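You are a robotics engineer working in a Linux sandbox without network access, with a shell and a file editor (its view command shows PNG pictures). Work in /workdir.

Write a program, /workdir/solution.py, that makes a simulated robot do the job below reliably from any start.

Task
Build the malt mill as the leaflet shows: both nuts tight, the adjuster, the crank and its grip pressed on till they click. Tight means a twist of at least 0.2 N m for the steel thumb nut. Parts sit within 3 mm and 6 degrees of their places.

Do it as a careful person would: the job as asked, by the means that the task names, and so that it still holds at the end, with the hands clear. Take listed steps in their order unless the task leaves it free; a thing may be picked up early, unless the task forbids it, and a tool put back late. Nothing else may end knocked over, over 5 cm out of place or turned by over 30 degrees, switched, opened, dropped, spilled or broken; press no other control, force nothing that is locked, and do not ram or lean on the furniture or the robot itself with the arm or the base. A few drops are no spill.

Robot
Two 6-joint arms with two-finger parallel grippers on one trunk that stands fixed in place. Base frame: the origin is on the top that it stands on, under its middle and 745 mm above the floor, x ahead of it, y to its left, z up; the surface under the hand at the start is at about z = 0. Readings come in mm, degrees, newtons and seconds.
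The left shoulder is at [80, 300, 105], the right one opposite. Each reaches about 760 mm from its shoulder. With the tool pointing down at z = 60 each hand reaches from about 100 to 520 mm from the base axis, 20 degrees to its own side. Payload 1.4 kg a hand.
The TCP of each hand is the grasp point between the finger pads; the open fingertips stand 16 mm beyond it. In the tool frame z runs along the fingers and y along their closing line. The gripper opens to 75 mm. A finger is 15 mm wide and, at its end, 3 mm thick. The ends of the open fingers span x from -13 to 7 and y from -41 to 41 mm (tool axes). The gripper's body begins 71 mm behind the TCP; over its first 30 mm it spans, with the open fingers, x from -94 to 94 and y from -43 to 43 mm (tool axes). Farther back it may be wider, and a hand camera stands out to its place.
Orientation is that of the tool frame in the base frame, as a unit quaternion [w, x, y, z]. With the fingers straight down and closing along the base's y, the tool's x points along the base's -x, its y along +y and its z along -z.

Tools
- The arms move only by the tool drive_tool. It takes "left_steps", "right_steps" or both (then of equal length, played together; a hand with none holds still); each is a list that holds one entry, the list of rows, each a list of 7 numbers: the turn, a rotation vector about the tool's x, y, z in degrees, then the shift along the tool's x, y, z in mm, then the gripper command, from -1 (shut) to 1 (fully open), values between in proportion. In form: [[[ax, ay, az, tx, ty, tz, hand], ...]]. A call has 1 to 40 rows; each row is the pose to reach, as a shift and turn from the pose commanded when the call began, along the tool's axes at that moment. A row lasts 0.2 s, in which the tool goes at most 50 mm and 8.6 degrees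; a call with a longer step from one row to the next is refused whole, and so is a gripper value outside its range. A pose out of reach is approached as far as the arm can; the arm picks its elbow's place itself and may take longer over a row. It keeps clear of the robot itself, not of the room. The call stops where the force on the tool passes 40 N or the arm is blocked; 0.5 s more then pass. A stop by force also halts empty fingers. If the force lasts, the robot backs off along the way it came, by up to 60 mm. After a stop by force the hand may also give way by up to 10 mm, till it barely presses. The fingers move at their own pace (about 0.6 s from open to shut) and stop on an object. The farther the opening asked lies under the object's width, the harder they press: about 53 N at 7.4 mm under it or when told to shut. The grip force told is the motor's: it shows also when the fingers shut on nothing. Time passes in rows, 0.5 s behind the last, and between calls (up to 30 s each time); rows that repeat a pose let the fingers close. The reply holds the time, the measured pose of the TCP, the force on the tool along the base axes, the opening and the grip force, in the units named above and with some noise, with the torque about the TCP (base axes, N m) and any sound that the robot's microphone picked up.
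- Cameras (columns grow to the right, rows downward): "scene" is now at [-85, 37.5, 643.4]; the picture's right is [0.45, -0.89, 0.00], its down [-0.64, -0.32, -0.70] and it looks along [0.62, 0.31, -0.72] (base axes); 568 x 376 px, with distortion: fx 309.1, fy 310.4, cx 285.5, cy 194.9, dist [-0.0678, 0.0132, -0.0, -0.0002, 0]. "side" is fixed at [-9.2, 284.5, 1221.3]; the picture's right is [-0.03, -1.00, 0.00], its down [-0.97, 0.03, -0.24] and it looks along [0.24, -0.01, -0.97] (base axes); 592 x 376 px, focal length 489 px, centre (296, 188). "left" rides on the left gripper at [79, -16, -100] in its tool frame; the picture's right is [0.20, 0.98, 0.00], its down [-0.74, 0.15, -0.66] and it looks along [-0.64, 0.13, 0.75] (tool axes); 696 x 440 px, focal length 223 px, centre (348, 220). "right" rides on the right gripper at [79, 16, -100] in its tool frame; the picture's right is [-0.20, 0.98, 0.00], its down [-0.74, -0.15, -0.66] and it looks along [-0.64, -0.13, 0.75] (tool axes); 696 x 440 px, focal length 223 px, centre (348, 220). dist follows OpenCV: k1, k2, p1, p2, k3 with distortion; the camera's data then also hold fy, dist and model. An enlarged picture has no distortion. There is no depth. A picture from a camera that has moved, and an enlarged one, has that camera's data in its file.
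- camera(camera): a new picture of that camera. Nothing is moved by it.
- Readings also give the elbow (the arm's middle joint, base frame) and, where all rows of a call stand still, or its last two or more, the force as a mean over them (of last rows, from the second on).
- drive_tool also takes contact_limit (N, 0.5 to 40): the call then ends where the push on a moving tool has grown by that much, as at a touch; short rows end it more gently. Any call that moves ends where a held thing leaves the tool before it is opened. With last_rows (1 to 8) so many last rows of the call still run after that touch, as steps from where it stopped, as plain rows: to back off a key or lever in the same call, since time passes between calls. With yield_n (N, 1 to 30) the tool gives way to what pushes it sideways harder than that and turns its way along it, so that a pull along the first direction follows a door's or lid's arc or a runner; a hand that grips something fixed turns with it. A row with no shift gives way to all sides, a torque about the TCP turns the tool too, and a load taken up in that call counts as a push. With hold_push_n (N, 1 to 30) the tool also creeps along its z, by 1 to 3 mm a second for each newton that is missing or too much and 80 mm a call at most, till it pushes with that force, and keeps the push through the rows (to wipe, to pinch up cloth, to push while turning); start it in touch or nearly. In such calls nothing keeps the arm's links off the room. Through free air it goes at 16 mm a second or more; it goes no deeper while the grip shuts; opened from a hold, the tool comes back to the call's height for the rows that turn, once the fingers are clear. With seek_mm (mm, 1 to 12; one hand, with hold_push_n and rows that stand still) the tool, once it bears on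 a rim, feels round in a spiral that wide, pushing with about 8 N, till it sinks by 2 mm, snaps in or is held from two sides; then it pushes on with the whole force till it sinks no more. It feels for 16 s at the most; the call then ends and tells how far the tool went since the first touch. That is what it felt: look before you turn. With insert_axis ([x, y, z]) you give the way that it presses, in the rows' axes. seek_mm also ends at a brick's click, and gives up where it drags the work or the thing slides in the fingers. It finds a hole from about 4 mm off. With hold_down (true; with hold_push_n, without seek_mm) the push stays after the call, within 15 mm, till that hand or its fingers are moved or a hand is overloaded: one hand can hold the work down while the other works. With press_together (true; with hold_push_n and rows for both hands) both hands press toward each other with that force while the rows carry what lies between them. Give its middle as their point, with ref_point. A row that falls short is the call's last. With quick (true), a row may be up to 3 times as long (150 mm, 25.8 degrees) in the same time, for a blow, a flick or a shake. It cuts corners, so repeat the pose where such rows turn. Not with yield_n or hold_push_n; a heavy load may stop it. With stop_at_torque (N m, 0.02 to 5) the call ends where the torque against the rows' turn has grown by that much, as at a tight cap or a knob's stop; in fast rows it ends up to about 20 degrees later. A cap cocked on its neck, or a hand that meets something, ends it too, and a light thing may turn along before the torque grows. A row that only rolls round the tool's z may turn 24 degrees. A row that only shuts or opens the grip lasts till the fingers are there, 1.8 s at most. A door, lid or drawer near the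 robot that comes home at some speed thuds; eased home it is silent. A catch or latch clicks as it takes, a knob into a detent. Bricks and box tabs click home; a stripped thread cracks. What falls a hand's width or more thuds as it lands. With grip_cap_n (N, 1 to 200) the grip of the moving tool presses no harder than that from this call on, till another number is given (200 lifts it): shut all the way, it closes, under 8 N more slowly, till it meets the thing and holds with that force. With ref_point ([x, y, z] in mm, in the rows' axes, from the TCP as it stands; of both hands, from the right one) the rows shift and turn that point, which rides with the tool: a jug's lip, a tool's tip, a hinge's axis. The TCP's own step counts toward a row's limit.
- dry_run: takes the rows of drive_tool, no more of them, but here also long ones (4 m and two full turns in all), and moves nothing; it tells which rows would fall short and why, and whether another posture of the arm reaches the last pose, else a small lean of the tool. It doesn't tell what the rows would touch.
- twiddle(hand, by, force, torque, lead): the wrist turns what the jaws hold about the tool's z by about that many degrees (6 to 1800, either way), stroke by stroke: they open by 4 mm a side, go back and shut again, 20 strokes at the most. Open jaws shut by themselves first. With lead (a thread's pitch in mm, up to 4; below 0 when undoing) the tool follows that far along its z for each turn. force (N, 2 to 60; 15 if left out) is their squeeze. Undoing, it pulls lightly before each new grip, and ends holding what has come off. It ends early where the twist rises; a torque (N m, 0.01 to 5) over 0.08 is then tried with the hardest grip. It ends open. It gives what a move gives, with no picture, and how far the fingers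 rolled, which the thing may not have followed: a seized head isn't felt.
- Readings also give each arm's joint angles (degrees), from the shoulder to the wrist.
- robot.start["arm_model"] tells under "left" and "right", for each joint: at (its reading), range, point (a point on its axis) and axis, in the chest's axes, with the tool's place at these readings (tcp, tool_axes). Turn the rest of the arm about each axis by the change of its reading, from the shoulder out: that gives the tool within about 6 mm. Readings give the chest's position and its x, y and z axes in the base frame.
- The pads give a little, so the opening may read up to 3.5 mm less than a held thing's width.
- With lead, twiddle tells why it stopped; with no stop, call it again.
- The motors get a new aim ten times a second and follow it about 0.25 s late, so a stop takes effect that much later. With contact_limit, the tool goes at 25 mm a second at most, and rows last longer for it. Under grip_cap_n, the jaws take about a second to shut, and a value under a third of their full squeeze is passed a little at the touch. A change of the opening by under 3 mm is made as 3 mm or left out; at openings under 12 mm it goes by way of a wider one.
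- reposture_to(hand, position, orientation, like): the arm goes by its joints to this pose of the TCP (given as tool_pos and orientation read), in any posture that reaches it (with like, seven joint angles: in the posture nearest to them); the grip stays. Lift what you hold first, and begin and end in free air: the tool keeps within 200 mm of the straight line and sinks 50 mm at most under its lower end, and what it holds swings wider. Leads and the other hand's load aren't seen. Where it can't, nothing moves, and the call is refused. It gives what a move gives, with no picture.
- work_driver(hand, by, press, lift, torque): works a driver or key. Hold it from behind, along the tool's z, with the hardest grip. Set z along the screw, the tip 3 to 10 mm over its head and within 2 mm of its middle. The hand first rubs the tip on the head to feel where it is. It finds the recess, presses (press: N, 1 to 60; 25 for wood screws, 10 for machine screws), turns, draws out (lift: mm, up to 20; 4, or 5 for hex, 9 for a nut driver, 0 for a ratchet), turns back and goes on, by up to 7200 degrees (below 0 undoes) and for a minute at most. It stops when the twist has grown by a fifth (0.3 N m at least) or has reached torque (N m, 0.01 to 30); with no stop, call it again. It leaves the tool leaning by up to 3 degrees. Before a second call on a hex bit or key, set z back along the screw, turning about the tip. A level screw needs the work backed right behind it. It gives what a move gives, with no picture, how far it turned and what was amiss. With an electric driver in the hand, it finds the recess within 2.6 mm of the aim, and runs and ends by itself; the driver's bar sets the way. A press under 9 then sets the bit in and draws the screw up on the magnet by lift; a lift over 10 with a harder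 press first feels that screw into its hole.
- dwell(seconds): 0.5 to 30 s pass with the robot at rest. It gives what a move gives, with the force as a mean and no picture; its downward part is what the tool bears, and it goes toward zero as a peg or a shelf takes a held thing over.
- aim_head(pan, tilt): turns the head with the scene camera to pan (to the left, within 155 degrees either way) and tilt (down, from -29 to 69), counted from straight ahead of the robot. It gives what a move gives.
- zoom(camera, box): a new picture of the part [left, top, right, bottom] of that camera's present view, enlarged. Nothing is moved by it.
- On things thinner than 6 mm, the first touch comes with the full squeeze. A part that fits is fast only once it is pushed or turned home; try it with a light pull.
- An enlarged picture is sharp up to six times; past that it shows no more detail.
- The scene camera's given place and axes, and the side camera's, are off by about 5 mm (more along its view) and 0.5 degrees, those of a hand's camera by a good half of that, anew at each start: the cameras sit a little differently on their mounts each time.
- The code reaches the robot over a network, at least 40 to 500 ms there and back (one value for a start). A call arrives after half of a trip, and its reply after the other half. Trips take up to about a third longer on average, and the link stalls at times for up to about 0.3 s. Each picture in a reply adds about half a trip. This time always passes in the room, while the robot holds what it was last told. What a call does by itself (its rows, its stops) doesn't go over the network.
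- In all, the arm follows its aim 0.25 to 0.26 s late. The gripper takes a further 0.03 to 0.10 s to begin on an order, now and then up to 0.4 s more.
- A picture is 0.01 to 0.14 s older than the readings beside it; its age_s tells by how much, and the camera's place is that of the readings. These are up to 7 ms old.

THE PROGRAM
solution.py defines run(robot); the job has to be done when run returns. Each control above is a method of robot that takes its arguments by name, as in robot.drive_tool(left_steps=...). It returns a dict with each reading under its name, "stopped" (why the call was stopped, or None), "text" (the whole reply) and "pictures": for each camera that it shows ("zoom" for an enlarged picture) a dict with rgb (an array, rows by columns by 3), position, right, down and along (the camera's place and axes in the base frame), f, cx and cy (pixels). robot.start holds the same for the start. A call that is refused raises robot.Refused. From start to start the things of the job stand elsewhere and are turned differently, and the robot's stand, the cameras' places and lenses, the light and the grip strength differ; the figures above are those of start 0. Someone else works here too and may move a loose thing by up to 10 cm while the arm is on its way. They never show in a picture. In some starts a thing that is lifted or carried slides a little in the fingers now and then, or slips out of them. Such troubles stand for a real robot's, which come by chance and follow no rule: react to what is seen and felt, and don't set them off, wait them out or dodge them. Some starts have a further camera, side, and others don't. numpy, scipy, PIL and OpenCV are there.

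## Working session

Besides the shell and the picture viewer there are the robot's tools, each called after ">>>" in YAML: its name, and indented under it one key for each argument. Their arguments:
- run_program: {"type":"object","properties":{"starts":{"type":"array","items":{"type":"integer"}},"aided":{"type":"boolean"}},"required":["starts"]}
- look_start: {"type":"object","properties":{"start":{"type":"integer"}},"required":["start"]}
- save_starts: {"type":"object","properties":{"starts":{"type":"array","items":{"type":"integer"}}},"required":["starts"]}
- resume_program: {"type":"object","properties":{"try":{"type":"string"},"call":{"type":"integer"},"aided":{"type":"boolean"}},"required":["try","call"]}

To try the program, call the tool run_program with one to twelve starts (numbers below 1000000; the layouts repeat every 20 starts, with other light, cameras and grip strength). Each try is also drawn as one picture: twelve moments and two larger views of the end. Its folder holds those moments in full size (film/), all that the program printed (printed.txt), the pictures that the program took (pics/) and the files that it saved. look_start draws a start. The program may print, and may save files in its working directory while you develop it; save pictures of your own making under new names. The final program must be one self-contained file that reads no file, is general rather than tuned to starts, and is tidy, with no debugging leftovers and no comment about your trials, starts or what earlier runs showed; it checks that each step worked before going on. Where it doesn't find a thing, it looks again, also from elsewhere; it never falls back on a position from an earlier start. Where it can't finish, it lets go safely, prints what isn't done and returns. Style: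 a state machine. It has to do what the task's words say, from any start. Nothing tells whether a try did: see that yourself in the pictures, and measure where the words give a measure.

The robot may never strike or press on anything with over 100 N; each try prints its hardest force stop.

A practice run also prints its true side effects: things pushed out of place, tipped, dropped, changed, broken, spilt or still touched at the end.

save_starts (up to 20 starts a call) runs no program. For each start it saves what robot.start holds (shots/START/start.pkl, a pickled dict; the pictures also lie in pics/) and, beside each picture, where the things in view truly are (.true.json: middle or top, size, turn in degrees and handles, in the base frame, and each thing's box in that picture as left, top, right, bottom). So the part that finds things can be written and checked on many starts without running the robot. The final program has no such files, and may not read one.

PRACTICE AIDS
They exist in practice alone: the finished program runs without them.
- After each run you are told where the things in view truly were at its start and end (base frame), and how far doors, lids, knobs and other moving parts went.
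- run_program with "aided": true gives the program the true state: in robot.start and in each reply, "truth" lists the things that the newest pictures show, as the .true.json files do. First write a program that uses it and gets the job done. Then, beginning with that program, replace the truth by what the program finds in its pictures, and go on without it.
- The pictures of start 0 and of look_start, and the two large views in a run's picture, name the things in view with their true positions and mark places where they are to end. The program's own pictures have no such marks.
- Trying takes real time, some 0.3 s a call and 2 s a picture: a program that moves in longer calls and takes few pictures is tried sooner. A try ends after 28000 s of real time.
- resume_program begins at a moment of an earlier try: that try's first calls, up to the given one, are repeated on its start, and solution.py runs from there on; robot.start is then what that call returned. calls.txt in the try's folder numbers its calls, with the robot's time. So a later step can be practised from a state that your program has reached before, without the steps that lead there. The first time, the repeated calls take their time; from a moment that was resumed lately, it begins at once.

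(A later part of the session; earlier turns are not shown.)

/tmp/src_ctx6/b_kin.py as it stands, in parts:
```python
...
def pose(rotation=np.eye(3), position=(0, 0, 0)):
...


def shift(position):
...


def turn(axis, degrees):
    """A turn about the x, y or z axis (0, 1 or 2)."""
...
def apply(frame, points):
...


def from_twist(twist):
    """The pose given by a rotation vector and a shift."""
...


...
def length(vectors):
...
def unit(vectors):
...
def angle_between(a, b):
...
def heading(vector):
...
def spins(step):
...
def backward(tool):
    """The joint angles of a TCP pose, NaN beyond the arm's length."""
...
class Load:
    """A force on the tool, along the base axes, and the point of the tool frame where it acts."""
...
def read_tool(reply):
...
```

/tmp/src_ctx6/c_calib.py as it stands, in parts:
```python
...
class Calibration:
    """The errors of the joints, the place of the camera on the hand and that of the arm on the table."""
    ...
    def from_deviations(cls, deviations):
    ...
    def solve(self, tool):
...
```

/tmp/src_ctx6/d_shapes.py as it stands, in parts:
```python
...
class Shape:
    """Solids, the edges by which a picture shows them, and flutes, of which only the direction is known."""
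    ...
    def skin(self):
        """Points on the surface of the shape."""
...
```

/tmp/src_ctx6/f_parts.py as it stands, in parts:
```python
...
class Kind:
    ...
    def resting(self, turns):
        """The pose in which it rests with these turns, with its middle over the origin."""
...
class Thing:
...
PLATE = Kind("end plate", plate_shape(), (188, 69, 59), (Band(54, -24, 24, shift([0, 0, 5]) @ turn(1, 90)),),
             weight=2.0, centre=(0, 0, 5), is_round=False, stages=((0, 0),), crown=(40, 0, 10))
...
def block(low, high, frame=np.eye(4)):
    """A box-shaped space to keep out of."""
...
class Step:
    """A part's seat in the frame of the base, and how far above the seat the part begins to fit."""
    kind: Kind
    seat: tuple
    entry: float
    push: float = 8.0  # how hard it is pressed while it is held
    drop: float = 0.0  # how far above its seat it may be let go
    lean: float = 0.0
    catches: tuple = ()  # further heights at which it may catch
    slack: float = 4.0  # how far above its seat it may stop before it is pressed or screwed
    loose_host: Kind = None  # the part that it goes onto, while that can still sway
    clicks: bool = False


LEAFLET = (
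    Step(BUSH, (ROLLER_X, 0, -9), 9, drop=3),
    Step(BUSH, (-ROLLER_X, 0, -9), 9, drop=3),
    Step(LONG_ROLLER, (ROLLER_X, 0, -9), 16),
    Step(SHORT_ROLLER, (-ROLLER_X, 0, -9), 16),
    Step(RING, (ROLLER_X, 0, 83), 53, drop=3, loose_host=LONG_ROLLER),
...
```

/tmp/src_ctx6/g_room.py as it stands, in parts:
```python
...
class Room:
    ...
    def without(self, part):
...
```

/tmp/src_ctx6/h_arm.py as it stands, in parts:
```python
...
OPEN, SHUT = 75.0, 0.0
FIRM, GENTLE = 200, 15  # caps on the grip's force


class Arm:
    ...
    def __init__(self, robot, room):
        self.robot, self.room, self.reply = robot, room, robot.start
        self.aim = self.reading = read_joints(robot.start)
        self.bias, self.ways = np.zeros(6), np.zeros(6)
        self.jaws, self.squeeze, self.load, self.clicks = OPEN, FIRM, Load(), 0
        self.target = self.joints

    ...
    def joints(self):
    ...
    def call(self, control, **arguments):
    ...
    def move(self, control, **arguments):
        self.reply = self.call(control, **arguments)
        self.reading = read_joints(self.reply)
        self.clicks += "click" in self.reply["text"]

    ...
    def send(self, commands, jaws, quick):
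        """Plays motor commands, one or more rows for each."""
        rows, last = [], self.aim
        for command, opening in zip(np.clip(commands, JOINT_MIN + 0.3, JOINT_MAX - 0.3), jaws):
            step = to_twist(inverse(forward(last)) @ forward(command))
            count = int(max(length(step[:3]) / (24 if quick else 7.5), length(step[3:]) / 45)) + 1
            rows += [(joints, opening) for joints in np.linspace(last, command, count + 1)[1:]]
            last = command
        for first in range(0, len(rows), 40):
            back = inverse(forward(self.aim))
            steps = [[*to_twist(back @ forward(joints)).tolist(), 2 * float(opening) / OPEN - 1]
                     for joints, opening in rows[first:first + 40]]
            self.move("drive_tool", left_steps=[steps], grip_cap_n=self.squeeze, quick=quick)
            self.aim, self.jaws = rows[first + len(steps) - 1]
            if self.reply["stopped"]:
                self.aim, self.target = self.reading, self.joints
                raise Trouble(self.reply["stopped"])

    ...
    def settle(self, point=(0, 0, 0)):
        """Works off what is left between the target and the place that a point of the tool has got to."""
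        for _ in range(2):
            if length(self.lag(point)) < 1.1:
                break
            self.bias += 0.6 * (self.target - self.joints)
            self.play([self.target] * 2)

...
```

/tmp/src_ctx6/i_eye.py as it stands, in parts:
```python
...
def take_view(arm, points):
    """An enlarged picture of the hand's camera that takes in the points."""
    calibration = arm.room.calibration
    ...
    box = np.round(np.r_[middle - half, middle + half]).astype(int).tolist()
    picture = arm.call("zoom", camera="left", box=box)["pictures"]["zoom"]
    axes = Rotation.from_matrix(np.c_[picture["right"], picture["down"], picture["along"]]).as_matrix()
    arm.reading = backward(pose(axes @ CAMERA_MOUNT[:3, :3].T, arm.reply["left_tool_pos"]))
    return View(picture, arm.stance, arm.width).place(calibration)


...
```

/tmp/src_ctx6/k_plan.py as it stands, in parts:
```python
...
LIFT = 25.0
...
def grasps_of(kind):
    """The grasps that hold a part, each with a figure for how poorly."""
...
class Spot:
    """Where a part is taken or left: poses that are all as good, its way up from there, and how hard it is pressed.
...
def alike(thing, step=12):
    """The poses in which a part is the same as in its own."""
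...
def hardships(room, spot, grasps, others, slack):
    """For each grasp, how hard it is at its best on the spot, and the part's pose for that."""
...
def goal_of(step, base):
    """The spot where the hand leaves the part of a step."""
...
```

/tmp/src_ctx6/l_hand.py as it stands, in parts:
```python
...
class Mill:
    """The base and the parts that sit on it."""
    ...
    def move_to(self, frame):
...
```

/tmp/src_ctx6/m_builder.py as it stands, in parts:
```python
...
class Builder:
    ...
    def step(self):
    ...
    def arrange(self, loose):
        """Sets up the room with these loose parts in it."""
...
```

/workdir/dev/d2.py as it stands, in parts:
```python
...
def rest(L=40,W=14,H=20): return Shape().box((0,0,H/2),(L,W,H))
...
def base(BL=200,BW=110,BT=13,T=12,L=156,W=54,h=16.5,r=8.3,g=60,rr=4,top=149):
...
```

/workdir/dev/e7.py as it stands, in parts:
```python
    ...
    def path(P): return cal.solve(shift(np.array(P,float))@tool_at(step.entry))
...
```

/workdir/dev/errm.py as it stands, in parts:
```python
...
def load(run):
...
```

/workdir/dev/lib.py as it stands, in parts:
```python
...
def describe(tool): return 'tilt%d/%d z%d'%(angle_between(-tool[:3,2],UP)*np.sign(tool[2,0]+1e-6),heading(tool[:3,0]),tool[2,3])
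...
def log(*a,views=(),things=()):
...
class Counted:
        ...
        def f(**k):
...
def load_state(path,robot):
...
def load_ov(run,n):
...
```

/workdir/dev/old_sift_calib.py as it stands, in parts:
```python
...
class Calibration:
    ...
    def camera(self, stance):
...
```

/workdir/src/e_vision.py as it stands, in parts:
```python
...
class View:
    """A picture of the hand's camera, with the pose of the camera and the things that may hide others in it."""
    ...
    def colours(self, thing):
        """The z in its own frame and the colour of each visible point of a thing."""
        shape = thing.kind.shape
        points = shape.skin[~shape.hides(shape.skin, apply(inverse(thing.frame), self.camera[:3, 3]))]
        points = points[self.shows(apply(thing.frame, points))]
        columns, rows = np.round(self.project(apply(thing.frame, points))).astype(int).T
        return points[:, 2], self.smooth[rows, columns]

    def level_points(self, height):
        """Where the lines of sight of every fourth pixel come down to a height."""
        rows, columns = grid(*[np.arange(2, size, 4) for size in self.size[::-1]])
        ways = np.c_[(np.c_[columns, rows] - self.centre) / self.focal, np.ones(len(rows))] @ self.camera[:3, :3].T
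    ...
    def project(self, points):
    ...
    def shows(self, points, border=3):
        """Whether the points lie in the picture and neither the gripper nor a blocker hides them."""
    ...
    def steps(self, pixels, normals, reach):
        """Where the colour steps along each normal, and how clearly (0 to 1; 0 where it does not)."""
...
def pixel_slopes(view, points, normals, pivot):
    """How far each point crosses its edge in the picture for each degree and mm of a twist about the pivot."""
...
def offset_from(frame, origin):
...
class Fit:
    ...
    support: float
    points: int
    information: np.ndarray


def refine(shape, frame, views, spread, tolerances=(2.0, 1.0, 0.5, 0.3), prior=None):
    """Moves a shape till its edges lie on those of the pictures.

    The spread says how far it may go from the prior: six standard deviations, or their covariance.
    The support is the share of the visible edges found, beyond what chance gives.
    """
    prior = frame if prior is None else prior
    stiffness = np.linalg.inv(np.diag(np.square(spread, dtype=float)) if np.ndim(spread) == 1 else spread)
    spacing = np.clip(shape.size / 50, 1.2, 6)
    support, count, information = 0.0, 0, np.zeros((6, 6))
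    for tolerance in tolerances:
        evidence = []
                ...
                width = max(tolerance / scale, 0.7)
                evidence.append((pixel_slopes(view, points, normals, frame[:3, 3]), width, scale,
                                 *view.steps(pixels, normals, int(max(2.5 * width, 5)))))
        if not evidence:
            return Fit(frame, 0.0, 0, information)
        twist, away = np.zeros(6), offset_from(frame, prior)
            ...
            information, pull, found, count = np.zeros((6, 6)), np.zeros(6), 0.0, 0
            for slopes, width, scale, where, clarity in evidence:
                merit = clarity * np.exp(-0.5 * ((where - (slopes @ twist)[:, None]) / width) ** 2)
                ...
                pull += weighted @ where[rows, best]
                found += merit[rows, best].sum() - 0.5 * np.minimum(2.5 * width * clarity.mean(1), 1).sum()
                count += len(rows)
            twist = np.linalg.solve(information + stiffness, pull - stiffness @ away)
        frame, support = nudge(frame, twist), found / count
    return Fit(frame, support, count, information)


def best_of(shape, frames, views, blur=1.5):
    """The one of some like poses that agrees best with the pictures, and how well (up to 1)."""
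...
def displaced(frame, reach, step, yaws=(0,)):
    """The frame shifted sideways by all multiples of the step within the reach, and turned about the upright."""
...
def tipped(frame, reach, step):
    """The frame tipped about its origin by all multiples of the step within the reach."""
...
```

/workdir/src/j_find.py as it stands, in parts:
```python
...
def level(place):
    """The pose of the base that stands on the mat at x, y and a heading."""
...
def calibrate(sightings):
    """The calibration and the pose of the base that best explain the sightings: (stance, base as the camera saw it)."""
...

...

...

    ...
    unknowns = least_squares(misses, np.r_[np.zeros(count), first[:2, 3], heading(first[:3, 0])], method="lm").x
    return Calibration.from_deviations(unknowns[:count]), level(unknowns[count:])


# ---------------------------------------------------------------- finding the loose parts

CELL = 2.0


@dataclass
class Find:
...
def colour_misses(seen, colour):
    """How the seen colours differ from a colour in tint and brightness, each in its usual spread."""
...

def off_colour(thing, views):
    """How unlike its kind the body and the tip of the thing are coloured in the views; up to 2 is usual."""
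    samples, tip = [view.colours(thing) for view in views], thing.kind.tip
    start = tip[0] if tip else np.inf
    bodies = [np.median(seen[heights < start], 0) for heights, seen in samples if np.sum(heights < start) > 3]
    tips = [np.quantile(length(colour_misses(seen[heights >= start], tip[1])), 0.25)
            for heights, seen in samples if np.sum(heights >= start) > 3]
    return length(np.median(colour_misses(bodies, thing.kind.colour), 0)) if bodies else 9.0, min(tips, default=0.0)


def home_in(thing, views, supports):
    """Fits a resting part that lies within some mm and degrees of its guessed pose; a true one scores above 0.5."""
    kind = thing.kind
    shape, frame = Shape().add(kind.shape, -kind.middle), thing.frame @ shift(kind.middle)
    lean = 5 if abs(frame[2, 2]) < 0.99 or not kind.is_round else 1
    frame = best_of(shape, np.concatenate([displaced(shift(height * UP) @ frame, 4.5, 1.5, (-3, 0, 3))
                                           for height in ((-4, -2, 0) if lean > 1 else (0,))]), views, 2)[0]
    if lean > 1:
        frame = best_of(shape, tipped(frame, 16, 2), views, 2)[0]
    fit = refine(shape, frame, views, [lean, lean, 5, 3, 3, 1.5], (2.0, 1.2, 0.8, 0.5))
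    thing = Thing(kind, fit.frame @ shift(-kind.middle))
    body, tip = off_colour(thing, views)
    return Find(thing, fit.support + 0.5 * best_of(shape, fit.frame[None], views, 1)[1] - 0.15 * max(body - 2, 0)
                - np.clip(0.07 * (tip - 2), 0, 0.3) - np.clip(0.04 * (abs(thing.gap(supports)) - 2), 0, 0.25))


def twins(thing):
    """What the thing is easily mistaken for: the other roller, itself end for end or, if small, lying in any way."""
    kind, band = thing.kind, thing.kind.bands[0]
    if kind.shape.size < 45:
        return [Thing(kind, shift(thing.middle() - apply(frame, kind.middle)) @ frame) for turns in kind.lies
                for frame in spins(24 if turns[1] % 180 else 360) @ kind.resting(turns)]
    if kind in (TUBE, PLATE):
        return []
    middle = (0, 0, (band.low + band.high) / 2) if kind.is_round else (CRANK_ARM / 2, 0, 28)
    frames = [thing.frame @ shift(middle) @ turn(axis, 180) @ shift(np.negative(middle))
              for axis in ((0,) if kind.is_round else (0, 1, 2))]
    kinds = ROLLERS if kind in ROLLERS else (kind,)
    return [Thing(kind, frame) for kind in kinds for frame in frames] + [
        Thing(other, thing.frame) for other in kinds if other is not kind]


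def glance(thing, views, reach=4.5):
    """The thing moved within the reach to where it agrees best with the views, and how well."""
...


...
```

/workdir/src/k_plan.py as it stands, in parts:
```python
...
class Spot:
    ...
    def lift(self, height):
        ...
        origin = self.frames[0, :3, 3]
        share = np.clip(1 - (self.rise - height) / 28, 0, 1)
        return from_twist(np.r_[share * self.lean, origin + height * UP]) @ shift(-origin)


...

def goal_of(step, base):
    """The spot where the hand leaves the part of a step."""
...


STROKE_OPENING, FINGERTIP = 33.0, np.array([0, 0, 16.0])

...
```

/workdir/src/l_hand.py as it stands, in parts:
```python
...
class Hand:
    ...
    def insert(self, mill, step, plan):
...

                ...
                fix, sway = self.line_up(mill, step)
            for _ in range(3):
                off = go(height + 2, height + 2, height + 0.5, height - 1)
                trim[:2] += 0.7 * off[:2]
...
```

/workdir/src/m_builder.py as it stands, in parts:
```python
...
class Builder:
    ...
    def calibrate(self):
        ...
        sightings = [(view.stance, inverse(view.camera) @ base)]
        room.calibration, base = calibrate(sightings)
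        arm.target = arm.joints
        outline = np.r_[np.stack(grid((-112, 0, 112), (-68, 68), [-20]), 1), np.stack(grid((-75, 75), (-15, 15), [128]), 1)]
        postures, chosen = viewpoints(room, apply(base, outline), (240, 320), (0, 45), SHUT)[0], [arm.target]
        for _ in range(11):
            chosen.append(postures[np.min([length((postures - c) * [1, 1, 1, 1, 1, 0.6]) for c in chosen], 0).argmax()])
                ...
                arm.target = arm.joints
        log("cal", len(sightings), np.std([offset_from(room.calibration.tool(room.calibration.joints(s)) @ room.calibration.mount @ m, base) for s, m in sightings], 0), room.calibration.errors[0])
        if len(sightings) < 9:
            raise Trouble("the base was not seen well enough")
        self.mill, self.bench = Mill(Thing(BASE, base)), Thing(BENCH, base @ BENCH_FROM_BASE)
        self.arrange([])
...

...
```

```bash
cd /workdir; python3 - <<'E'
def sub(f,old,new,n=1):
    s=open('src/'+f).read();assert s.count(old)==n,(f,old,s.count(old));open('src/'+f,'w').write(s.replace(old,new))
def between(f,a,b,new):
    s=open('src/'+f).read();i=s.index(a);j=s.index(b,i) if b else len(s);open('src/'+f,'w').write(s[:i]+new+s[j:])
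open('dev/ed.py','w').write('''def sub(f,old,new,n=1):
    s=open('/workdir/src/'+f).read();assert s.count(old)==n,(f,old,s.count(old));open('/workdir/src/'+f,'w').write(s.replace(old,new))
def between(f,a,b,new):
    s=open('/workdir/src/'+f).read();i=s.index(a);j=s.index(b,i) if b else len(s);open('/workdir/src/'+f,'w').write(s[:i]+new+s[j:])
''')
# support with all directions counting alike
sub('e_vision.py','''    The support is the share of the visible edges found, beyond what chance gives.''','''    The support is the share of the visible edges found, beyond what chance gives; all directions count alike.''')
sub('e_vision.py','''                evidence.append((pixel_slopes(view, points, normals, frame[:3, 3]), width, scale,
                                 *view.steps(pixels, normals, int(max(2.5 * width, 5)))))''','''                sectors = np.round(heading(normals) / 22.5).astype(int) % 8
                evidence.append((pixel_slopes(view, points, normals, frame[:3, 3]), width, scale,
                                 1 / (np.bincount(sectors)[sectors] + 0.1 * len(points)),
                                 *view.steps(pixels, normals, int(max(2.5 * width, 5)))))''')
sub('e_vision.py','for slopes, width, scale, where, clarity in evidence:','for slopes, width, scale, rarity, where, clarity in evidence:')
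sub('e_vision.py','''                found += merit[rows, best].sum() - 0.5 * np.minimum(2.5 * width * clarity.mean(1), 1).sum()
''','''                chance = 0.5 * np.minimum(2.5 * width * clarity.mean(1), 1)
                found += len(rows) * np.average(merit[rows, best] - chance, weights=rarity)
''')
sub('e_vision.py','''    points: int
    information: np.ndarray
''','''    points: int
''')
sub('e_vision.py','support, count, information = 0.0, 0, np.zeros((6, 6))\n    for tolerance','for tolerance')
sub('e_vision.py','return Fit(frame, 0.0, 0, information)','return Fit(frame, 0.0, 0)')
sub('e_vision.py','return Fit(frame, support, count, information)','return Fit(frame, support, count)')
sub('e_vision.py','def refine(shape, frame, views, spread, tolerances=(2.0, 1.0, 0.5, 0.3), prior=None):','def refine(shape, prior, views, spread, tolerances):')
sub('e_vision.py','    prior = frame if prior is None else prior\n','')
sub('e_vision.py','    spacing = np.clip(shape.size / 50, 1.2, 6)\n','    frame, spacing = prior, np.clip(shape.size / 50, 1.2, 6)\n')
sub('e_vision.py','''        points = points[self.shows(apply(thing.frame, points))]
        columns, rows = np.round(self.project(apply(thing.frame, points))).astype(int).T
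        return points[:, 2], self.smooth[rows, columns]
''','''        points = points[self.shows(apply(thing.frame, points))]
        return points[:, 2], self.colours_at(apply(thing.frame, points))

    def colours_at(self, points):
        columns, rows = np.round(self.project(points)).astype(int).T
        return self.smooth[rows, columns]
''')
between('j_find.py','def off_colour(','def glance(','''def off_colour(thing, views):
    """How unlike its kind the body and the tip of the thing are coloured in the views; up to 2 is usual."""
    samples, tip = [view.colours(thing) for view in views], thing.kind.tip
    start = tip[0] if tip else np.inf
    bodies = [np.median(seen[heights < start], 0) for heights, seen in samples if np.sum(heights < start) > 3]
    tips = [np.quantile(length(colour_misses(seen[heights >= start], tip[1])), 0.25)
            for heights, seen in samples if np.sum(heights >= start) > 3]
    body = length(np.median(colour_misses(bodies, thing.kind.colour), 0)) if bodies else 9.0
    return body, min(tips, default=3.5 if tip else 0.0)


def looks_like_twin(thing, views):
    """From 0 to 1: the long roller shows the yellow band of the short one, or the grip's hole is at its other end."""
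    signs = []
    for view in views:
        if thing.kind is LONG_ROLLER:
            heights, seen = view.colours(thing)
            _, green, blue = seen[np.abs(heights - 127.5) < 4].T + 4
            signs += [4 * np.median(np.log(green / blue)) - 1.5] if len(green) > 1 else []
        elif thing.kind is GRIP:
            for end, outward in ((0, -1), (60, 1)):
                face = apply(thing.frame, np.concatenate([apply(spins(60), [radius, 0, end]) for radius in (2, 7)]))
                if angle_between(view.camera[:3, 3] - face[0], outward * thing.frame[:3, 2]) < 72 and view.shows(face).all():
                    middle, rim = np.median(view.colours_at(face).sum(1).reshape(2, -1), 1) + 10
                    signs.append(outward * (8 * np.log(rim / middle) - 1))
    return np.clip(np.mean(signs), 0, 1) if signs else 0.0


def home_in(thing, views, supports):
    """Fits a resting part that lies within some mm and degrees of its guessed pose; a true one scores above 0.5."""
    kind = thing.kind
    shape, frame = Shape().add(kind.shape, -kind.middle), thing.frame @ shift(kind.middle)
    lean = 5 if abs(frame[2, 2]) < 0.99 or not kind.is_round else 1
    frame = best_of(shape, np.concatenate([displaced(shift(height * UP) @ frame, 4.5, 1.5, (-3, 0, 3))
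                                           for height in ((-4, -2, 0) if lean > 1 else (0,))]), views, 2)[0]
    if lean > 1:
        frame = best_of(shape, tipped(frame, 16, 2), views, 2)[0]
    frame = refine(shape, frame, views, [lean, lean, 5, 3, 3, 1.5], (2.0, 1.2, 0.8, 0.5)).frame
    fits = [refine(shape, frame, [view], [0.4, 0.4, 0.4, 1.5, 1.5, 0.5], (1.5, 0.8, 0.5)) for view in views]
    edges = np.average([fit.support + 0.5 * best_of(shape, fit.frame[None], [view], 1)[1] for fit, view in zip(fits, views)],
                       weights=[fit.points + 1 for fit in fits])
    thing = Thing(kind, frame @ shift(-kind.middle))
    body, tip = off_colour(thing, views)
    return Find(thing, edges - 0.15 * max(body - 2, 0) - np.clip(0.07 * (tip - 2), 0, 0.3)
                - 0.3 * looks_like_twin(thing, views) - np.clip(0.04 * (abs(thing.gap(supports)) - 2), 0, 0.25))


def twins(thing):
    """What the thing is easily mistaken for: the other roller, itself end for end or resting in another way."""
    kind, band = thing.kind, thing.kind.bands[0]
    if kind.shape.size < 45 or kind is CRANK:
        yaw = turn(2, heading(thing.frame[:3, 0]))
        return [Thing(kind, shift(thing.middle() - apply(frame, kind.middle)) @ frame) for turns in kind.lies
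                for frame in yaw @ spins(180 if kind is CRANK else 24 if turns[1] % 180 else 360) @ kind.resting(turns)]
    if kind in (TUBE, PLATE):
        return []
    middle = (band.low + band.high) / 2 * UP
    frames = thing.frame, thing.frame @ shift(middle) @ turn(0, 180) @ shift(-middle)
    return [Thing(other, frame) for other in (ROLLERS if kind in ROLLERS else [kind]) for frame in frames
            if other is not kind or frame is not thing.frame]


''')
E
cd dev; cat > t24.py <<'E'
from lib import *
for run in sorted(glob.glob('/workdir/runs/026_*')):
    for l in open(run+'/log.txt'):
        m=re.match(r'study (grip|long roller|short roller) (grip|long roller|short roller) ([-01]+\.\d\d) .*?((?:#\d+ )+)',l)
        if m:
            L=[load_ov(os.path.basename(run),int(n)) for n in re.findall(r'\d+',m[4])];V=[v for v,_ in L];p=L[0][1][0]
            sup=[block((-900,-900,-9),(900,900,p.skin()[:,2].min()))];sup[0].kind.name='x'
            print(run[-3:],m[4],m[2][:5],m[3],['%s %.2f/%.1f'%(f.thing.kind.name[:5],f.score,looks_like_twin(f.thing,V)) for f in [home_in(t,V,sup) for t in [p]+twins(p)]],round(p.frame[2,2],1))
E
python3 t24.py
```

```text
100 #3 #4  long  0.74 ['long  0.84/0.0', 'long  0.39/0.0', 'short 0.41/0.0', 'short 0.45/0.0'] 0.0
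100 #5 #6  long  0.80 ['long  0.50/1.0', 'long  0.23/0.0', 'short 0.69/0.0', 'short 0.25/0.0'] 1.0
100 #7 #8  grip 0.73 ['grip 0.76/0.0', 'grip 0.41/0.0'] 0.0
100 #9 #10  long  0.24 ['long  -0.16/0.0', 'long  0.21/0.0', 'short -0.04/0.0', 'short 0.02/0.0'] 0.0
100 #11 #12  short -0.06 ['short -0.22/0.0', 'long  0.03/0.0', 'long  -0.00/0.0', 'short -0.01/0.0'] -0.1
100 #43 #44  long  0.72 ['long  0.80/0.0', 'long  0.45/0.0', 'short 0.41/0.0', 'short 0.53/0.0'] 0.0
100 #50 #51  long  0.84 ['long  0.81/0.0', 'long  0.11/0.0', 'short 0.53/0.0', 'short 0.49/0.0'] -0.0
100 #70 #71  long  0.84 ['long  0.41/1.0', 'long  0.47/0.0', 'short 0.89/0.0', 'short 0.51/0.0'] -0.0
100 #74 #75  long  0.78 ['long  0.42/1.0', 'long  0.42/0.0', 'short 0.84/0.0', 'short 0.42/0.0'] -0.0
100 #78 #79  short 0.94 ['short 0.92/0.0', 'long  0.31/0.9', 'long  0.35/0.0', 'short 0.42/0.0'] -0.0
100 #80 #81  long  0.69 ['long  0.43/1.0', 'long  0.49/0.0', 'short 0.90/0.0', 'short 0.27/0.0'] -0.0
100 #84 #85  long  0.72 ['long  0.40/1.0', 'long  0.46/0.0', 'short 0.91/0.0', 'short 0.49/0.0'] -0.0
100 #86 #87  long  0.52 ['long  0.54/0.0', 'long  0.50/1.0', 'short 0.49/0.0', 'short 0.88/0.0'] -0.0
100 #88 #89  grip 0.24 ['grip 0.04/0.0', 'grip -0.09/0.9'] -0.1
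100 #90 #91  grip 0.78 ['grip 0.81/0.0', 'grip 0.64/0.0'] -0.0
100 #94 #95  short 0.85 ['short 0.86/0.0', 'long  0.47/1.0', 'long  0.52/0.0', 'short 0.52/0.0'] -0.0
100 #96 #97  grip 0.77 ['grip 0.74/0.0', 'grip 0.58/0.0'] -0.0
100 #98 #99  long  0.83 ['long  0.33/1.0', 'long  0.41/0.0', 'short 0.86/0.0', 'short 0.56/0.0'] -0.0
100 #111 #112  grip 0.79 ['grip 0.85/0.0', 'grip 0.67/0.0'] -0.0
100 #113 #114  long  0.78 ['long  0.32/1.0', 'long  0.59/0.0', 'short 0.81/0.0', 'short 0.37/0.0'] -0.0
100 #117 #118  grip 0.78 ['grip 0.85/0.0', 'grip 0.70/0.0'] -0.0
100 #121 #122  short 0.77 ['short 0.81/0.0', 'long  0.35/1.0', 'long  0.50/0.0', 'short 0.50/0.0'] -0.0
100 #128 #129  short 0.84 ['short 0.88/0.0', 'long  0.21/1.0', 'long  0.69/0.0', 'short 0.49/0.0'] -0.0
100 #236 #237  grip 0.79 ['grip 0.84/0.0', 'grip 0.68/0.0'] 0.0
100 #250 #251  grip 0.20 ['grip 0.27/0.0', 'grip 0.16/0.0'] -0.1
100 #252 #253  grip 0.71 ['grip 0.84/0.0', 'grip 0.60/0.0'] -0.0
103 #1 #2  long  0.77 ['long  0.80/0.0', 'long  0.46/0.0', 'short 0.44/0.0', 'short 0.35/0.0'] 0.1
103 #37 #38  long  0.79 ['long  0.77/0.0', 'long  0.23/0.5', 'short 0.43/0.0', 'short 0.44/0.0'] 0.1
103 #54 #55  short 0.87 ['short 0.96/0.0', 'long  0.19/1.0', 'long  0.44/0.0', 'short 0.43/0.0'] -0.0
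103 #61 #62  short 0.78 ['short 0.85/0.0', 'long  0.16/1.0', 'long  0.44/0.0', 'short 0.38/0.0'] 0.0
103 #68 #69  short 0.68 ['short 0.70/0.0', 'long  0.11/1.0', 'long  0.28/0.0', 'short 0.29/0.0'] 0.0
103 #140 #141  grip 0.47 ['grip 0.52/0.0', 'grip 0.67/0.0'] 0.0
103 #336 #337  grip 0.69 ['grip 0.73/0.0', 'grip 0.60/0.0'] 0.0
109 #3 #4  grip 0.62 ['grip 0.64/0.0', 'grip 0.24/1.0'] -0.0
109 #5 #6  short 0.74 ['short 0.78/0.0', 'long  0.08/1.0', 'long  0.42/0.0', 'short 0.32/0.0'] 0.0
109 #9 #10  long  0.74 ['long  0.67/0.0', 'long  0.17/0.0', 'short 0.40/0.0', 'short 0.11/0.0'] 0.0
109 #42 #43  long  0.72 ['long  0.74/0.0', 'long  0.36/0.0', 'short 0.40/0.0', 'short 0.33/0.0'] 0.0
109 #56 #57  short 0.84 ['short 0.77/0.0', 'long  0.12/1.0', 'long  0.43/0.0', 'short 0.40/0.0'] -0.0
109 #340 #341  grip 0.69 ['grip 0.71/0.0', 'grip 0.25/0.9'] -0.0
113 #1 #2  long  0.27 ['long  0.06/0.0', 'long  0.03/0.0', 'short 0.37/0.0', 'short 0.06/0.0'] 0.1
113 #5 #6  short 0.22 ['short 0.08/0.0', 'long  -0.03/0.0', 'long  -0.11/0.0', 'short -0.21/0.0'] 0.3
113 #62 #63  long  0.77 ['long  0.73/0.0', 'long  0.29/0.0', 'short 0.50/0.0', 'short 0.38/0.0'] 0.0
113 #76 #77  short 0.85 ['short 0.88/0.0', 'long  0.18/1.0', 'long  0.47/0.0', 'short 0.43/0.0'] -0.0
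113 #78 #79  grip 0.79 ['grip 0.88/0.0', 'grip 0.70/0.0'] 0.0
113 #82 #83  short 0.70 ['short 0.81/0.0', 'long  0.20/1.0', 'long  0.68/0.0', 'short 0.62/0.0'] 0.0
113 #89 #90  short 0.86 ['short 0.85/0.0', 'long  0.15/1.0', 'long  0.15/0.0', 'short 0.10/0.0'] -0.0
113 #363 #364  grip 0.73 ['grip 0.80/0.0', 'grip 0.62/0.0'] 0.0
113 #387 #388  grip 0.38 ['grip 0.11/1.0', 'grip 0.37/0.0'] -0.0
113 #389 #390  grip 0.47 ['grip 0.44/0.0', 'grip 0.39/0.0'] 0.1
113 #391 #392  grip 0.46 ['grip 0.39/0.0', 'grip 0.02/0.9'] 0.1
113 #398 #399  grip 0.19 ['grip 0.19/0.0', 'grip -0.15/1.0'] 0.2
113 #402 #403  grip 0.37 ['grip 0.01/1.0', 'grip 0.39/0.0'] 0.0
113 #404 #405  grip -0.19 ['grip -0.23/0.0', 'grip -0.60/1.0'] 1.0
113 #406 #407  grip 0.36 ['grip 0.14/0.0', 'grip 0.22/0.0'] 0.1
113 #408 #409  grip 0.19 ['grip 0.20/0.0', 'grip -0.17/1.0'] 0.2
113 #410 #411  grip 0.34 ['grip 0.22/0.0', 'grip -0.05/0.9'] 0.1
113 #412 #413  grip 0.25 ['grip 0.23/0.0', 'grip 0.21/0.0'] 0.0
113 #416 #417  grip 0.49 ['grip 0.33/0.0', 'grip 0.20/0.0'] 0.0
113 #418 #419  grip 0.29 ['grip 0.14/0.0', 'grip -0.08/1.0'] -0.1
```

```bash
cd /workdir/dev; python3 - <<'E'
from ed import *
# pictures only at rest
between('i_eye.py','    picture = arm.call("zoom"','    return View(picture','''    for attempt in range(3):
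        if attempt:
            arm.move("dwell", seconds=0.5)
        picture = arm.call("zoom", camera="left", box=box)["pictures"]["zoom"]
        axes = Rotation.from_matrix(np.c_[picture["right"], picture["down"], picture["along"]]).as_matrix()
        tool = pose(axes @ CAMERA_MOUNT[:3, :3].T, arm.reply["left_tool_pos"])
        open("still.txt", "a").write("%.2f " % length(offset_from(tool, read_tool(arm.reply))))  # dev
        if length(offset_from(tool, read_tool(arm.reply))) < 0.3:
            break
    arm.reading = backward(tool)
''')
sub('i_eye.py','''takes in the points."""''','''takes in the points, taken when the arm has come to rest."""''')
sub('h_arm.py','self.clicks += "click" in self.reply["text"]','self.clicks += any(sound in self.reply["text"] for sound in ("click", "snap"))')
sub('h_arm.py','FIRM, GENTLE = 200, 15  # caps on the grip\'s force\n','')
sub('h_arm.py','self.jaws, self.squeeze, self.load, self.clicks = OPEN, FIRM, Load(), 0','self.jaws, self.load, self.clicks = OPEN, Load(), 0')
sub('h_arm.py',' grip_cap_n=self.squeeze,','')
sub('h_arm.py','        for _ in range(2):\n            if length(self.lag','        for _ in range(3):\n            if length(self.lag')
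# calibration: outliers out
sub('j_find.py','''    return Calibration.from_deviations(unknowns[:count]), level(unknowns[count:])
''','''    return Calibration.from_deviations(unknowns[:count]), level(unknowns[count:])


def sighting_miss(sighting, calibration, base):
    """How far a sighting puts the base off its pose, in mm at the distance of the camera."""
    stance, seen = sighting
    miss = offset_from(calibration.tool(calibration.joints(stance)) @ calibration.mount @ seen, base)
    return length(miss * [5, 5, 5, 1, 1, 1])
''')
between('m_builder.py','        log("cal"','        if len(sightings) < 9','''        log("cal", np.array([sighting_miss(s, room.calibration, base) for s in sightings]), room.calibration.errors[0])
        sightings = [sighting for sighting in sightings if sighting_miss(sighting, room.calibration, base) < 5]
''')
sub('m_builder.py','''        self.mill, self.bench = Mill(''','''        room.calibration, base = calibrate(sightings)
        arm.target = arm.joints
        self.mill, self.bench = Mill(''')
sub('m_builder.py','''(240, 320), (0, 45), SHUT)[0], [arm.target]
''','''(240, 330), (0, 45), SHUT)[0], [arm.target]
        postures = postures[postures[:, 1] > -36]
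''')
# lean
sub('k_plan.py','share = np.clip(1 - (self.rise - height) / 28, 0, 1)','share = np.clip(1 - 0.32 * (self.rise - height) / max(length(self.lean), 1), 0, 1)')
between('k_plan.py','def goal_of(','STROKE_OPENING','''def goals_of(step, base):
    """The spots where the hand may leave the part of a step, the best first."""
    seat = Thing(step.kind, base.frame @ shift(np.add(step.seat, step.drop * UP)))
    outward = unit((seat.middle() - ARM_FOOT) * [1, 1, 0])
    return [Spot(alike(seat), step.entry - step.drop + 5, step.push, lean * np.cross(outward, UP)) for lean in step.leans]


''')
sub('f_parts.py','    lean: float = 0.0\n','    leans: tuple = (0,)  # how far it may lean at the top of its way\n')
sub('f_parts.py','lean=9, ','leans=(9, 11, 13, 15), ')
E
cat > q2.py <<'E'
from lib import *
b=load_state('/workdir/runs/026_start100/states/873.pkl',None);room=b.room;e0=room.calibration.errors[0].copy();print(e0,b.mill.base.frame[:3,3])
plate=[t for t in b.loose if t.kind is PLATE][0];b.arrange([plate]);B0=b.mill.base.frame.copy()
for j4,j23 in ((-2.2,0),(-5.3,0),(-7,-1),(0,0)):
  for dx in (0,-50,12):
    room.calibration.errors[0]=[0,j23*.5,j23*.5,j4,e0[4],e0[5]];b.mill.move_to(shift([dx,0,0])@B0);o=[]
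    for g in goals_of(LEAFLET[8],b.mill.base):
        G=grasps_of(PLATE);c,_=hardships(room,g,G,room.without(plate),5);c0,_=hardships(room,Spot(alike(plate),LIFT),G,room.without(plate),5);o.append('%d/%d'%(np.isfinite(c).sum(),np.isfinite(c+c0).sum()))
    print(j4,j23,dx,o)
E
OMP_NUM_THREADS=1 python3 q2.py
```

```text
[ 0.    0.41 -0.97 -2.15  0.28  1.91] [325.69 319.31  41.6 ]
-2.2 0 0 ['4/0', '4/0', '4/0', '4/0']
-2.2 0 -50 ['0/0', '0/0', '0/0', '0/0']
-2.2 0 12 ['4/0', '4/0', '4/0', '4/0']
-5.3 0 0 ['0/0', '0/0', '0/0', '0/0']
-5.3 0 -50 ['0/0', '0/0', '0/0', '0/0']
-5.3 0 12 ['0/0', '0/0', '0/0', '0/0']
-7 -1 0 ['0/0', '0/0', '0/0', '0/0']
-7 -1 -50 ['0/0', '0/0', '0/0', '0/0']
-7 -1 12 ['0/0', '0/0', '0/0', '0/0']
0 0 0 ['108/32', '108/32', '108/32', '108/32']
0 0 -50 ['50/2', '50/2', '50/2', '50/2']
0 0 12 ['106/30', '106/30', '106/30', '106/30']
```

```bash
cd /workdir/dev; python3 - <<'E'
import pickle;d=pickle.load(open('/workdir/shots/0/start.pkl','rb'));print([j['range'] for j in d['arm_model']['left']['joints']] if 'joints' in d['arm_model']['left'] else d['arm_model']['left'].keys())
E
cat > q3.py <<'E'
from lib import *
b=load_state('/workdir/runs/026_start100/states/873.pkl',None);room=b.room
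plate=[t for t in b.loose if t.kind is PLATE][0];b.arrange([plate]);B0=b.mill.base.frame.copy();G=grasps_of(PLATE);oth=room.without(plate)
for dx in (-10,-60):
  b.mill.move_to(shift([dx,0,0])@B0);seat=b.mill.seat(LEAFLET[8]);o=seat[:3,3];out=unit((o-ARM_FOOT)*[1,1,0]);rows={}
  for g in G:
    tools=np.array([from_twist(np.r_[l*np.cross(out,UP),o+h*UP])@shift(-o)@seat@g.frame for h,l in ((0,0),(0,5),(20,5),(31,12),(48,12))]+[plate.frame@g.frame])
    q=room.calibration.solve(tools)
    if np.isnan(q).any() or np.abs(q[:,5]).max()>116: continue
    gaps=room.gaps(q,64,things=oth).min(1);key=(int(round(np.degrees(np.arctan2(g.frame[0,2],-g.frame[2,2])))),describe(tools[0]).split('/')[1].split()[0])
    rows.setdefault(key,[]).append((-min(gaps.min(),2),q[2,3],gaps.round(1),q[:,3].round(),q[0].round(),round(g.flaw,1),g.frame[:3,3].round()))
  print(dx)
  for k in sorted(rows):
    r=min(rows[k],key=lambda r:r[:2])
    if r[0]<9: print(k,*r[2:])
E
OMP_NUM_THREADS=1 python3 q3.py
```

```text
dict_keys(['at', 'range', 'point', 'axis', 'slides', 'tcp', 'tool_axes'])
-10
(-40, '-90') [ 4.3  4.6 20.3 25.  27.6  3.5] [87. 84. 88. 86. 90. 74.] [-29.  13. 102.  87.  56.  55.] 1.7 [-16.   0.  13.]
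(-40, '89') [17.  15.8 23.4 25.3 25.7  3.3] [90. 86. 90. 87. 91. 72.] [ -16.    4.  100.   90.   52. -110.] 2.9 [-17.   0.   9.]
(-30, '-90') [10.7 11.  24.6 25.8 26.6  2.4] [84. 80. 84. 81. 85. 69.] [-24.   8. 103.  84.  64.  62.] 1.5 [-20.   0.  11.]
(-30, '89') [16.8 15.6 23.3 25.1 25.5  3.5] [86. 81. 86. 82. 85. 68.] [ -10.    1.  101.   86.   61. -101.] 3.4 [-18.   0.   9.]
(-20, '-90') [17.5 16.2 24.4 25.6 26.4  2.3] [82. 77. 82. 78. 82. 66.] [-20.   4. 103.  82.  72.  69.] 2.0 [-21.   0.  11.]
(-20, '89') [16.9 15.6 23.5 25.1 25.6  4. ] [83. 78. 82. 78. 82. 66.] [ -3.  -1. 101.  83.  70. -94.] 3.5 [-19.   0.  10.]
(-10, '-90') [17.4 16.1 24.5 25.5 26.3  3.3] [81. 76. 81. 76. 80. 65.] [-15.   1. 102.  81.  81.  75.] 2.5 [-22.   0.  11.]
(-10, '89') [17.1 15.8 24.  25.3 26.   4.9] [81. 76. 81. 76. 80. 65.] [  3.  -2. 101.  81.  80. -87.] 3.7 [-19.   0.  11.]
(0, '-90') [17.7 16.3 25.  25.  25.7  5.9] [80. 76. 80. 76. 80. 65.] [-15.   0. 100.  80.  91.  75.] 1.7 [ 8.  0. 11.]
(0, '89') [17.6 16.2 24.8 25.6 26.5  5.1] [80. 76. 80. 76. 80. 64.] [ 10.  -1. 102.  80.  90. -80.] 3.7 [-20.   0.  11.]
(10, '-90') [17.1 15.8 24.2 24.9 25.3  4.7] [79. 75. 79. 75. 79. 64.] [-11.  -1. 101.  79. 100.  78.] 3.7 [19.  0. 11.]
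(10, '89') [17.4 16.2 24.6 24.9 25.6  3.9] [79. 75. 79. 75. 79. 63.] [  7.  -1. 104.  79. 100. -83.] 2.5 [22.  0. 11.]
(20, '-90') [16.9 15.6 23.7 24.9 25.2  3.8] [80. 75. 79. 75. 79. 64.] [ -5.  -2. 102.  80. 110.  85.] 3.5 [19.  0. 10.]
(20, '89') [17.5 16.2 24.6 24.9 25.7  2.8] [79. 75. 79. 75. 79. 63.] [ 13.   1. 106.  79. 109. -77.] 2.0 [21.  0. 11.]
(30, '-90') [16.8 15.6 23.5 24.9 25.2  3.3] [81. 77. 81. 77. 81. 65.] [  2.  -2. 103.  81. 120.  92.] 3.4 [18.  0.  9.]
(30, '89') [10.7 10.7 24.8 24.9 25.9  2.6] [80. 76. 80. 77. 81. 64.] [ 18.   4. 107.  80. 118. -70.] 1.5 [20.  0. 11.]
(40, '-90') [17.  15.9 23.6 24.9 25.5  3. ] [84. 80. 84. 81. 85. 67.] [  8.   1. 103.  84. 130. 101.] 2.9 [17.  0.  9.]
(40, '89') [ 5.1  5.2 19.7 24.9 25.5  2. ] [82. 79. 83. 81. 85. 68.] [ 23.   9. 108.  82. 126. -62.] 0.7 [13.  0. 11.]
(50, '-90') [17.4 16.3 23.9 24.9 25.9  1.9] [89. 86. 90. 88. 92. 71.] [ 14.   4. 104.  89. 138. 111.] 2.5 [16.  0.  8.]
-60
(-40, '-90') [ 4.3  4.7 20.3 25.  27.6  3.5] [89. 86. 91. 90. 94. 74.] [-34.   5. 112.  89.  59.  49.] 1.7 [-16.   0.  13.]
(-30, '-90') [10.7 11.1 24.6 25.8 26.6  2.4] [86. 82. 87. 85. 89. 69.] [-29.  -1. 113.  86.  65.  57.] 1.5 [-20.   0.  11.]
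(-30, '89') [16.8 15.6 23.3 25.1 25.5  3.5] [88. 84. 89. 86. 90. 68.] [ -12.  -10.  110.   88.   61. -104.] 3.4 [-18.   0.   9.]
(-20, '-90') [17.5 16.1 24.4 25.6 26.4  2.3] [83. 80. 85. 82. 86. 66.] [-24.  -6. 112.  83.  73.  64.] 2.0 [-21.   0.  11.]
(-20, '89') [16.9 15.6 23.5 25.1 25.6  4. ] [84. 81. 85. 82. 85. 66.] [ -4. -12. 110.  84.  70. -95.] 3.5 [-19.   0.  10.]
(-10, '-90') [17.4 16.1 24.5 25.5 26.3  3.3] [82. 79. 83. 80. 84. 65.] [-18. -10. 112.  82.  81.  72.] 2.5 [-22.   0.  11.]
(-10, '89') [17.1 15.8 24.  25.3 26.   4.9] [82. 79. 83. 80. 83. 65.] [  4. -13. 111.  82.  80. -86.] 3.7 [-19.   0.  11.]
(0, '-90') [17.6 16.3 25.  25.  25.6  5.5] [81. 78. 82. 79. 83. 65.] [-21.  -9. 109.  81.  91.  69.] 3.7 [20.  0. 11.]
(0, '89') [17.6 16.2 24.8 25.6 26.5  5.1] [82. 78. 82. 79. 83. 64.] [ 12. -12. 111.  82.  90. -78.] 3.7 [-20.   0.  11.]
(10, '-90') [17.1 15.8 24.2 25.  25.3  4.7] [81. 77. 81. 78. 81. 64.] [-14. -12. 110.  81. 100.  76.] 3.7 [19.  0. 11.]
(10, '89') [17.4 16.2 24.7 25.  25.6  3.9] [81. 77. 82. 79. 83. 63.] [  9. -12. 113.  81. 100. -82.] 2.5 [22.  0. 11.]
(20, '-90') [16.9 15.6 23.7 24.9 25.2  3.8] [81. 77. 82. 78. 82. 64.] [ -6. -13. 111.  81. 110.  84.] 3.5 [19.  0. 10.]
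(20, '89') [17.5 16.2 24.6 24.9 25.8  2.8] [81. 78. 82. 80. 84. 63.] [ 16. -10. 115.  81. 109. -74.] 2.0 [21.  0. 11.]
(30, '-90') [16.8 15.7 23.5 24.9 25.2  3.3] [83. 79. 84. 81. 85. 65.] [  3. -12. 112.  83. 120.  93.] 3.4 [18.  0.  9.]
(30, '89') [10.7 10.6 24.8 24.9 25.9  2.6] [82. 79. 84. 82. 86. 64.] [ 21.  -6. 117.  82. 118. -66.] 1.5 [20.  0. 11.]
(40, '-90') [17.  15.9 23.6 24.9 25.5  3. ] [87. 84. 88. 87. 90. 67.] [ 10. -10. 113.  87. 129. 103.] 2.9 [17.  0.  9.]
(40, '89') [ 5.1  5.2 19.6 24.9 25.5  2. ] [85. 82. 87. 86. 90. 68.] [ 27.  -0. 117.  85. 125. -56.] 0.7 [13.  0. 11.]
```

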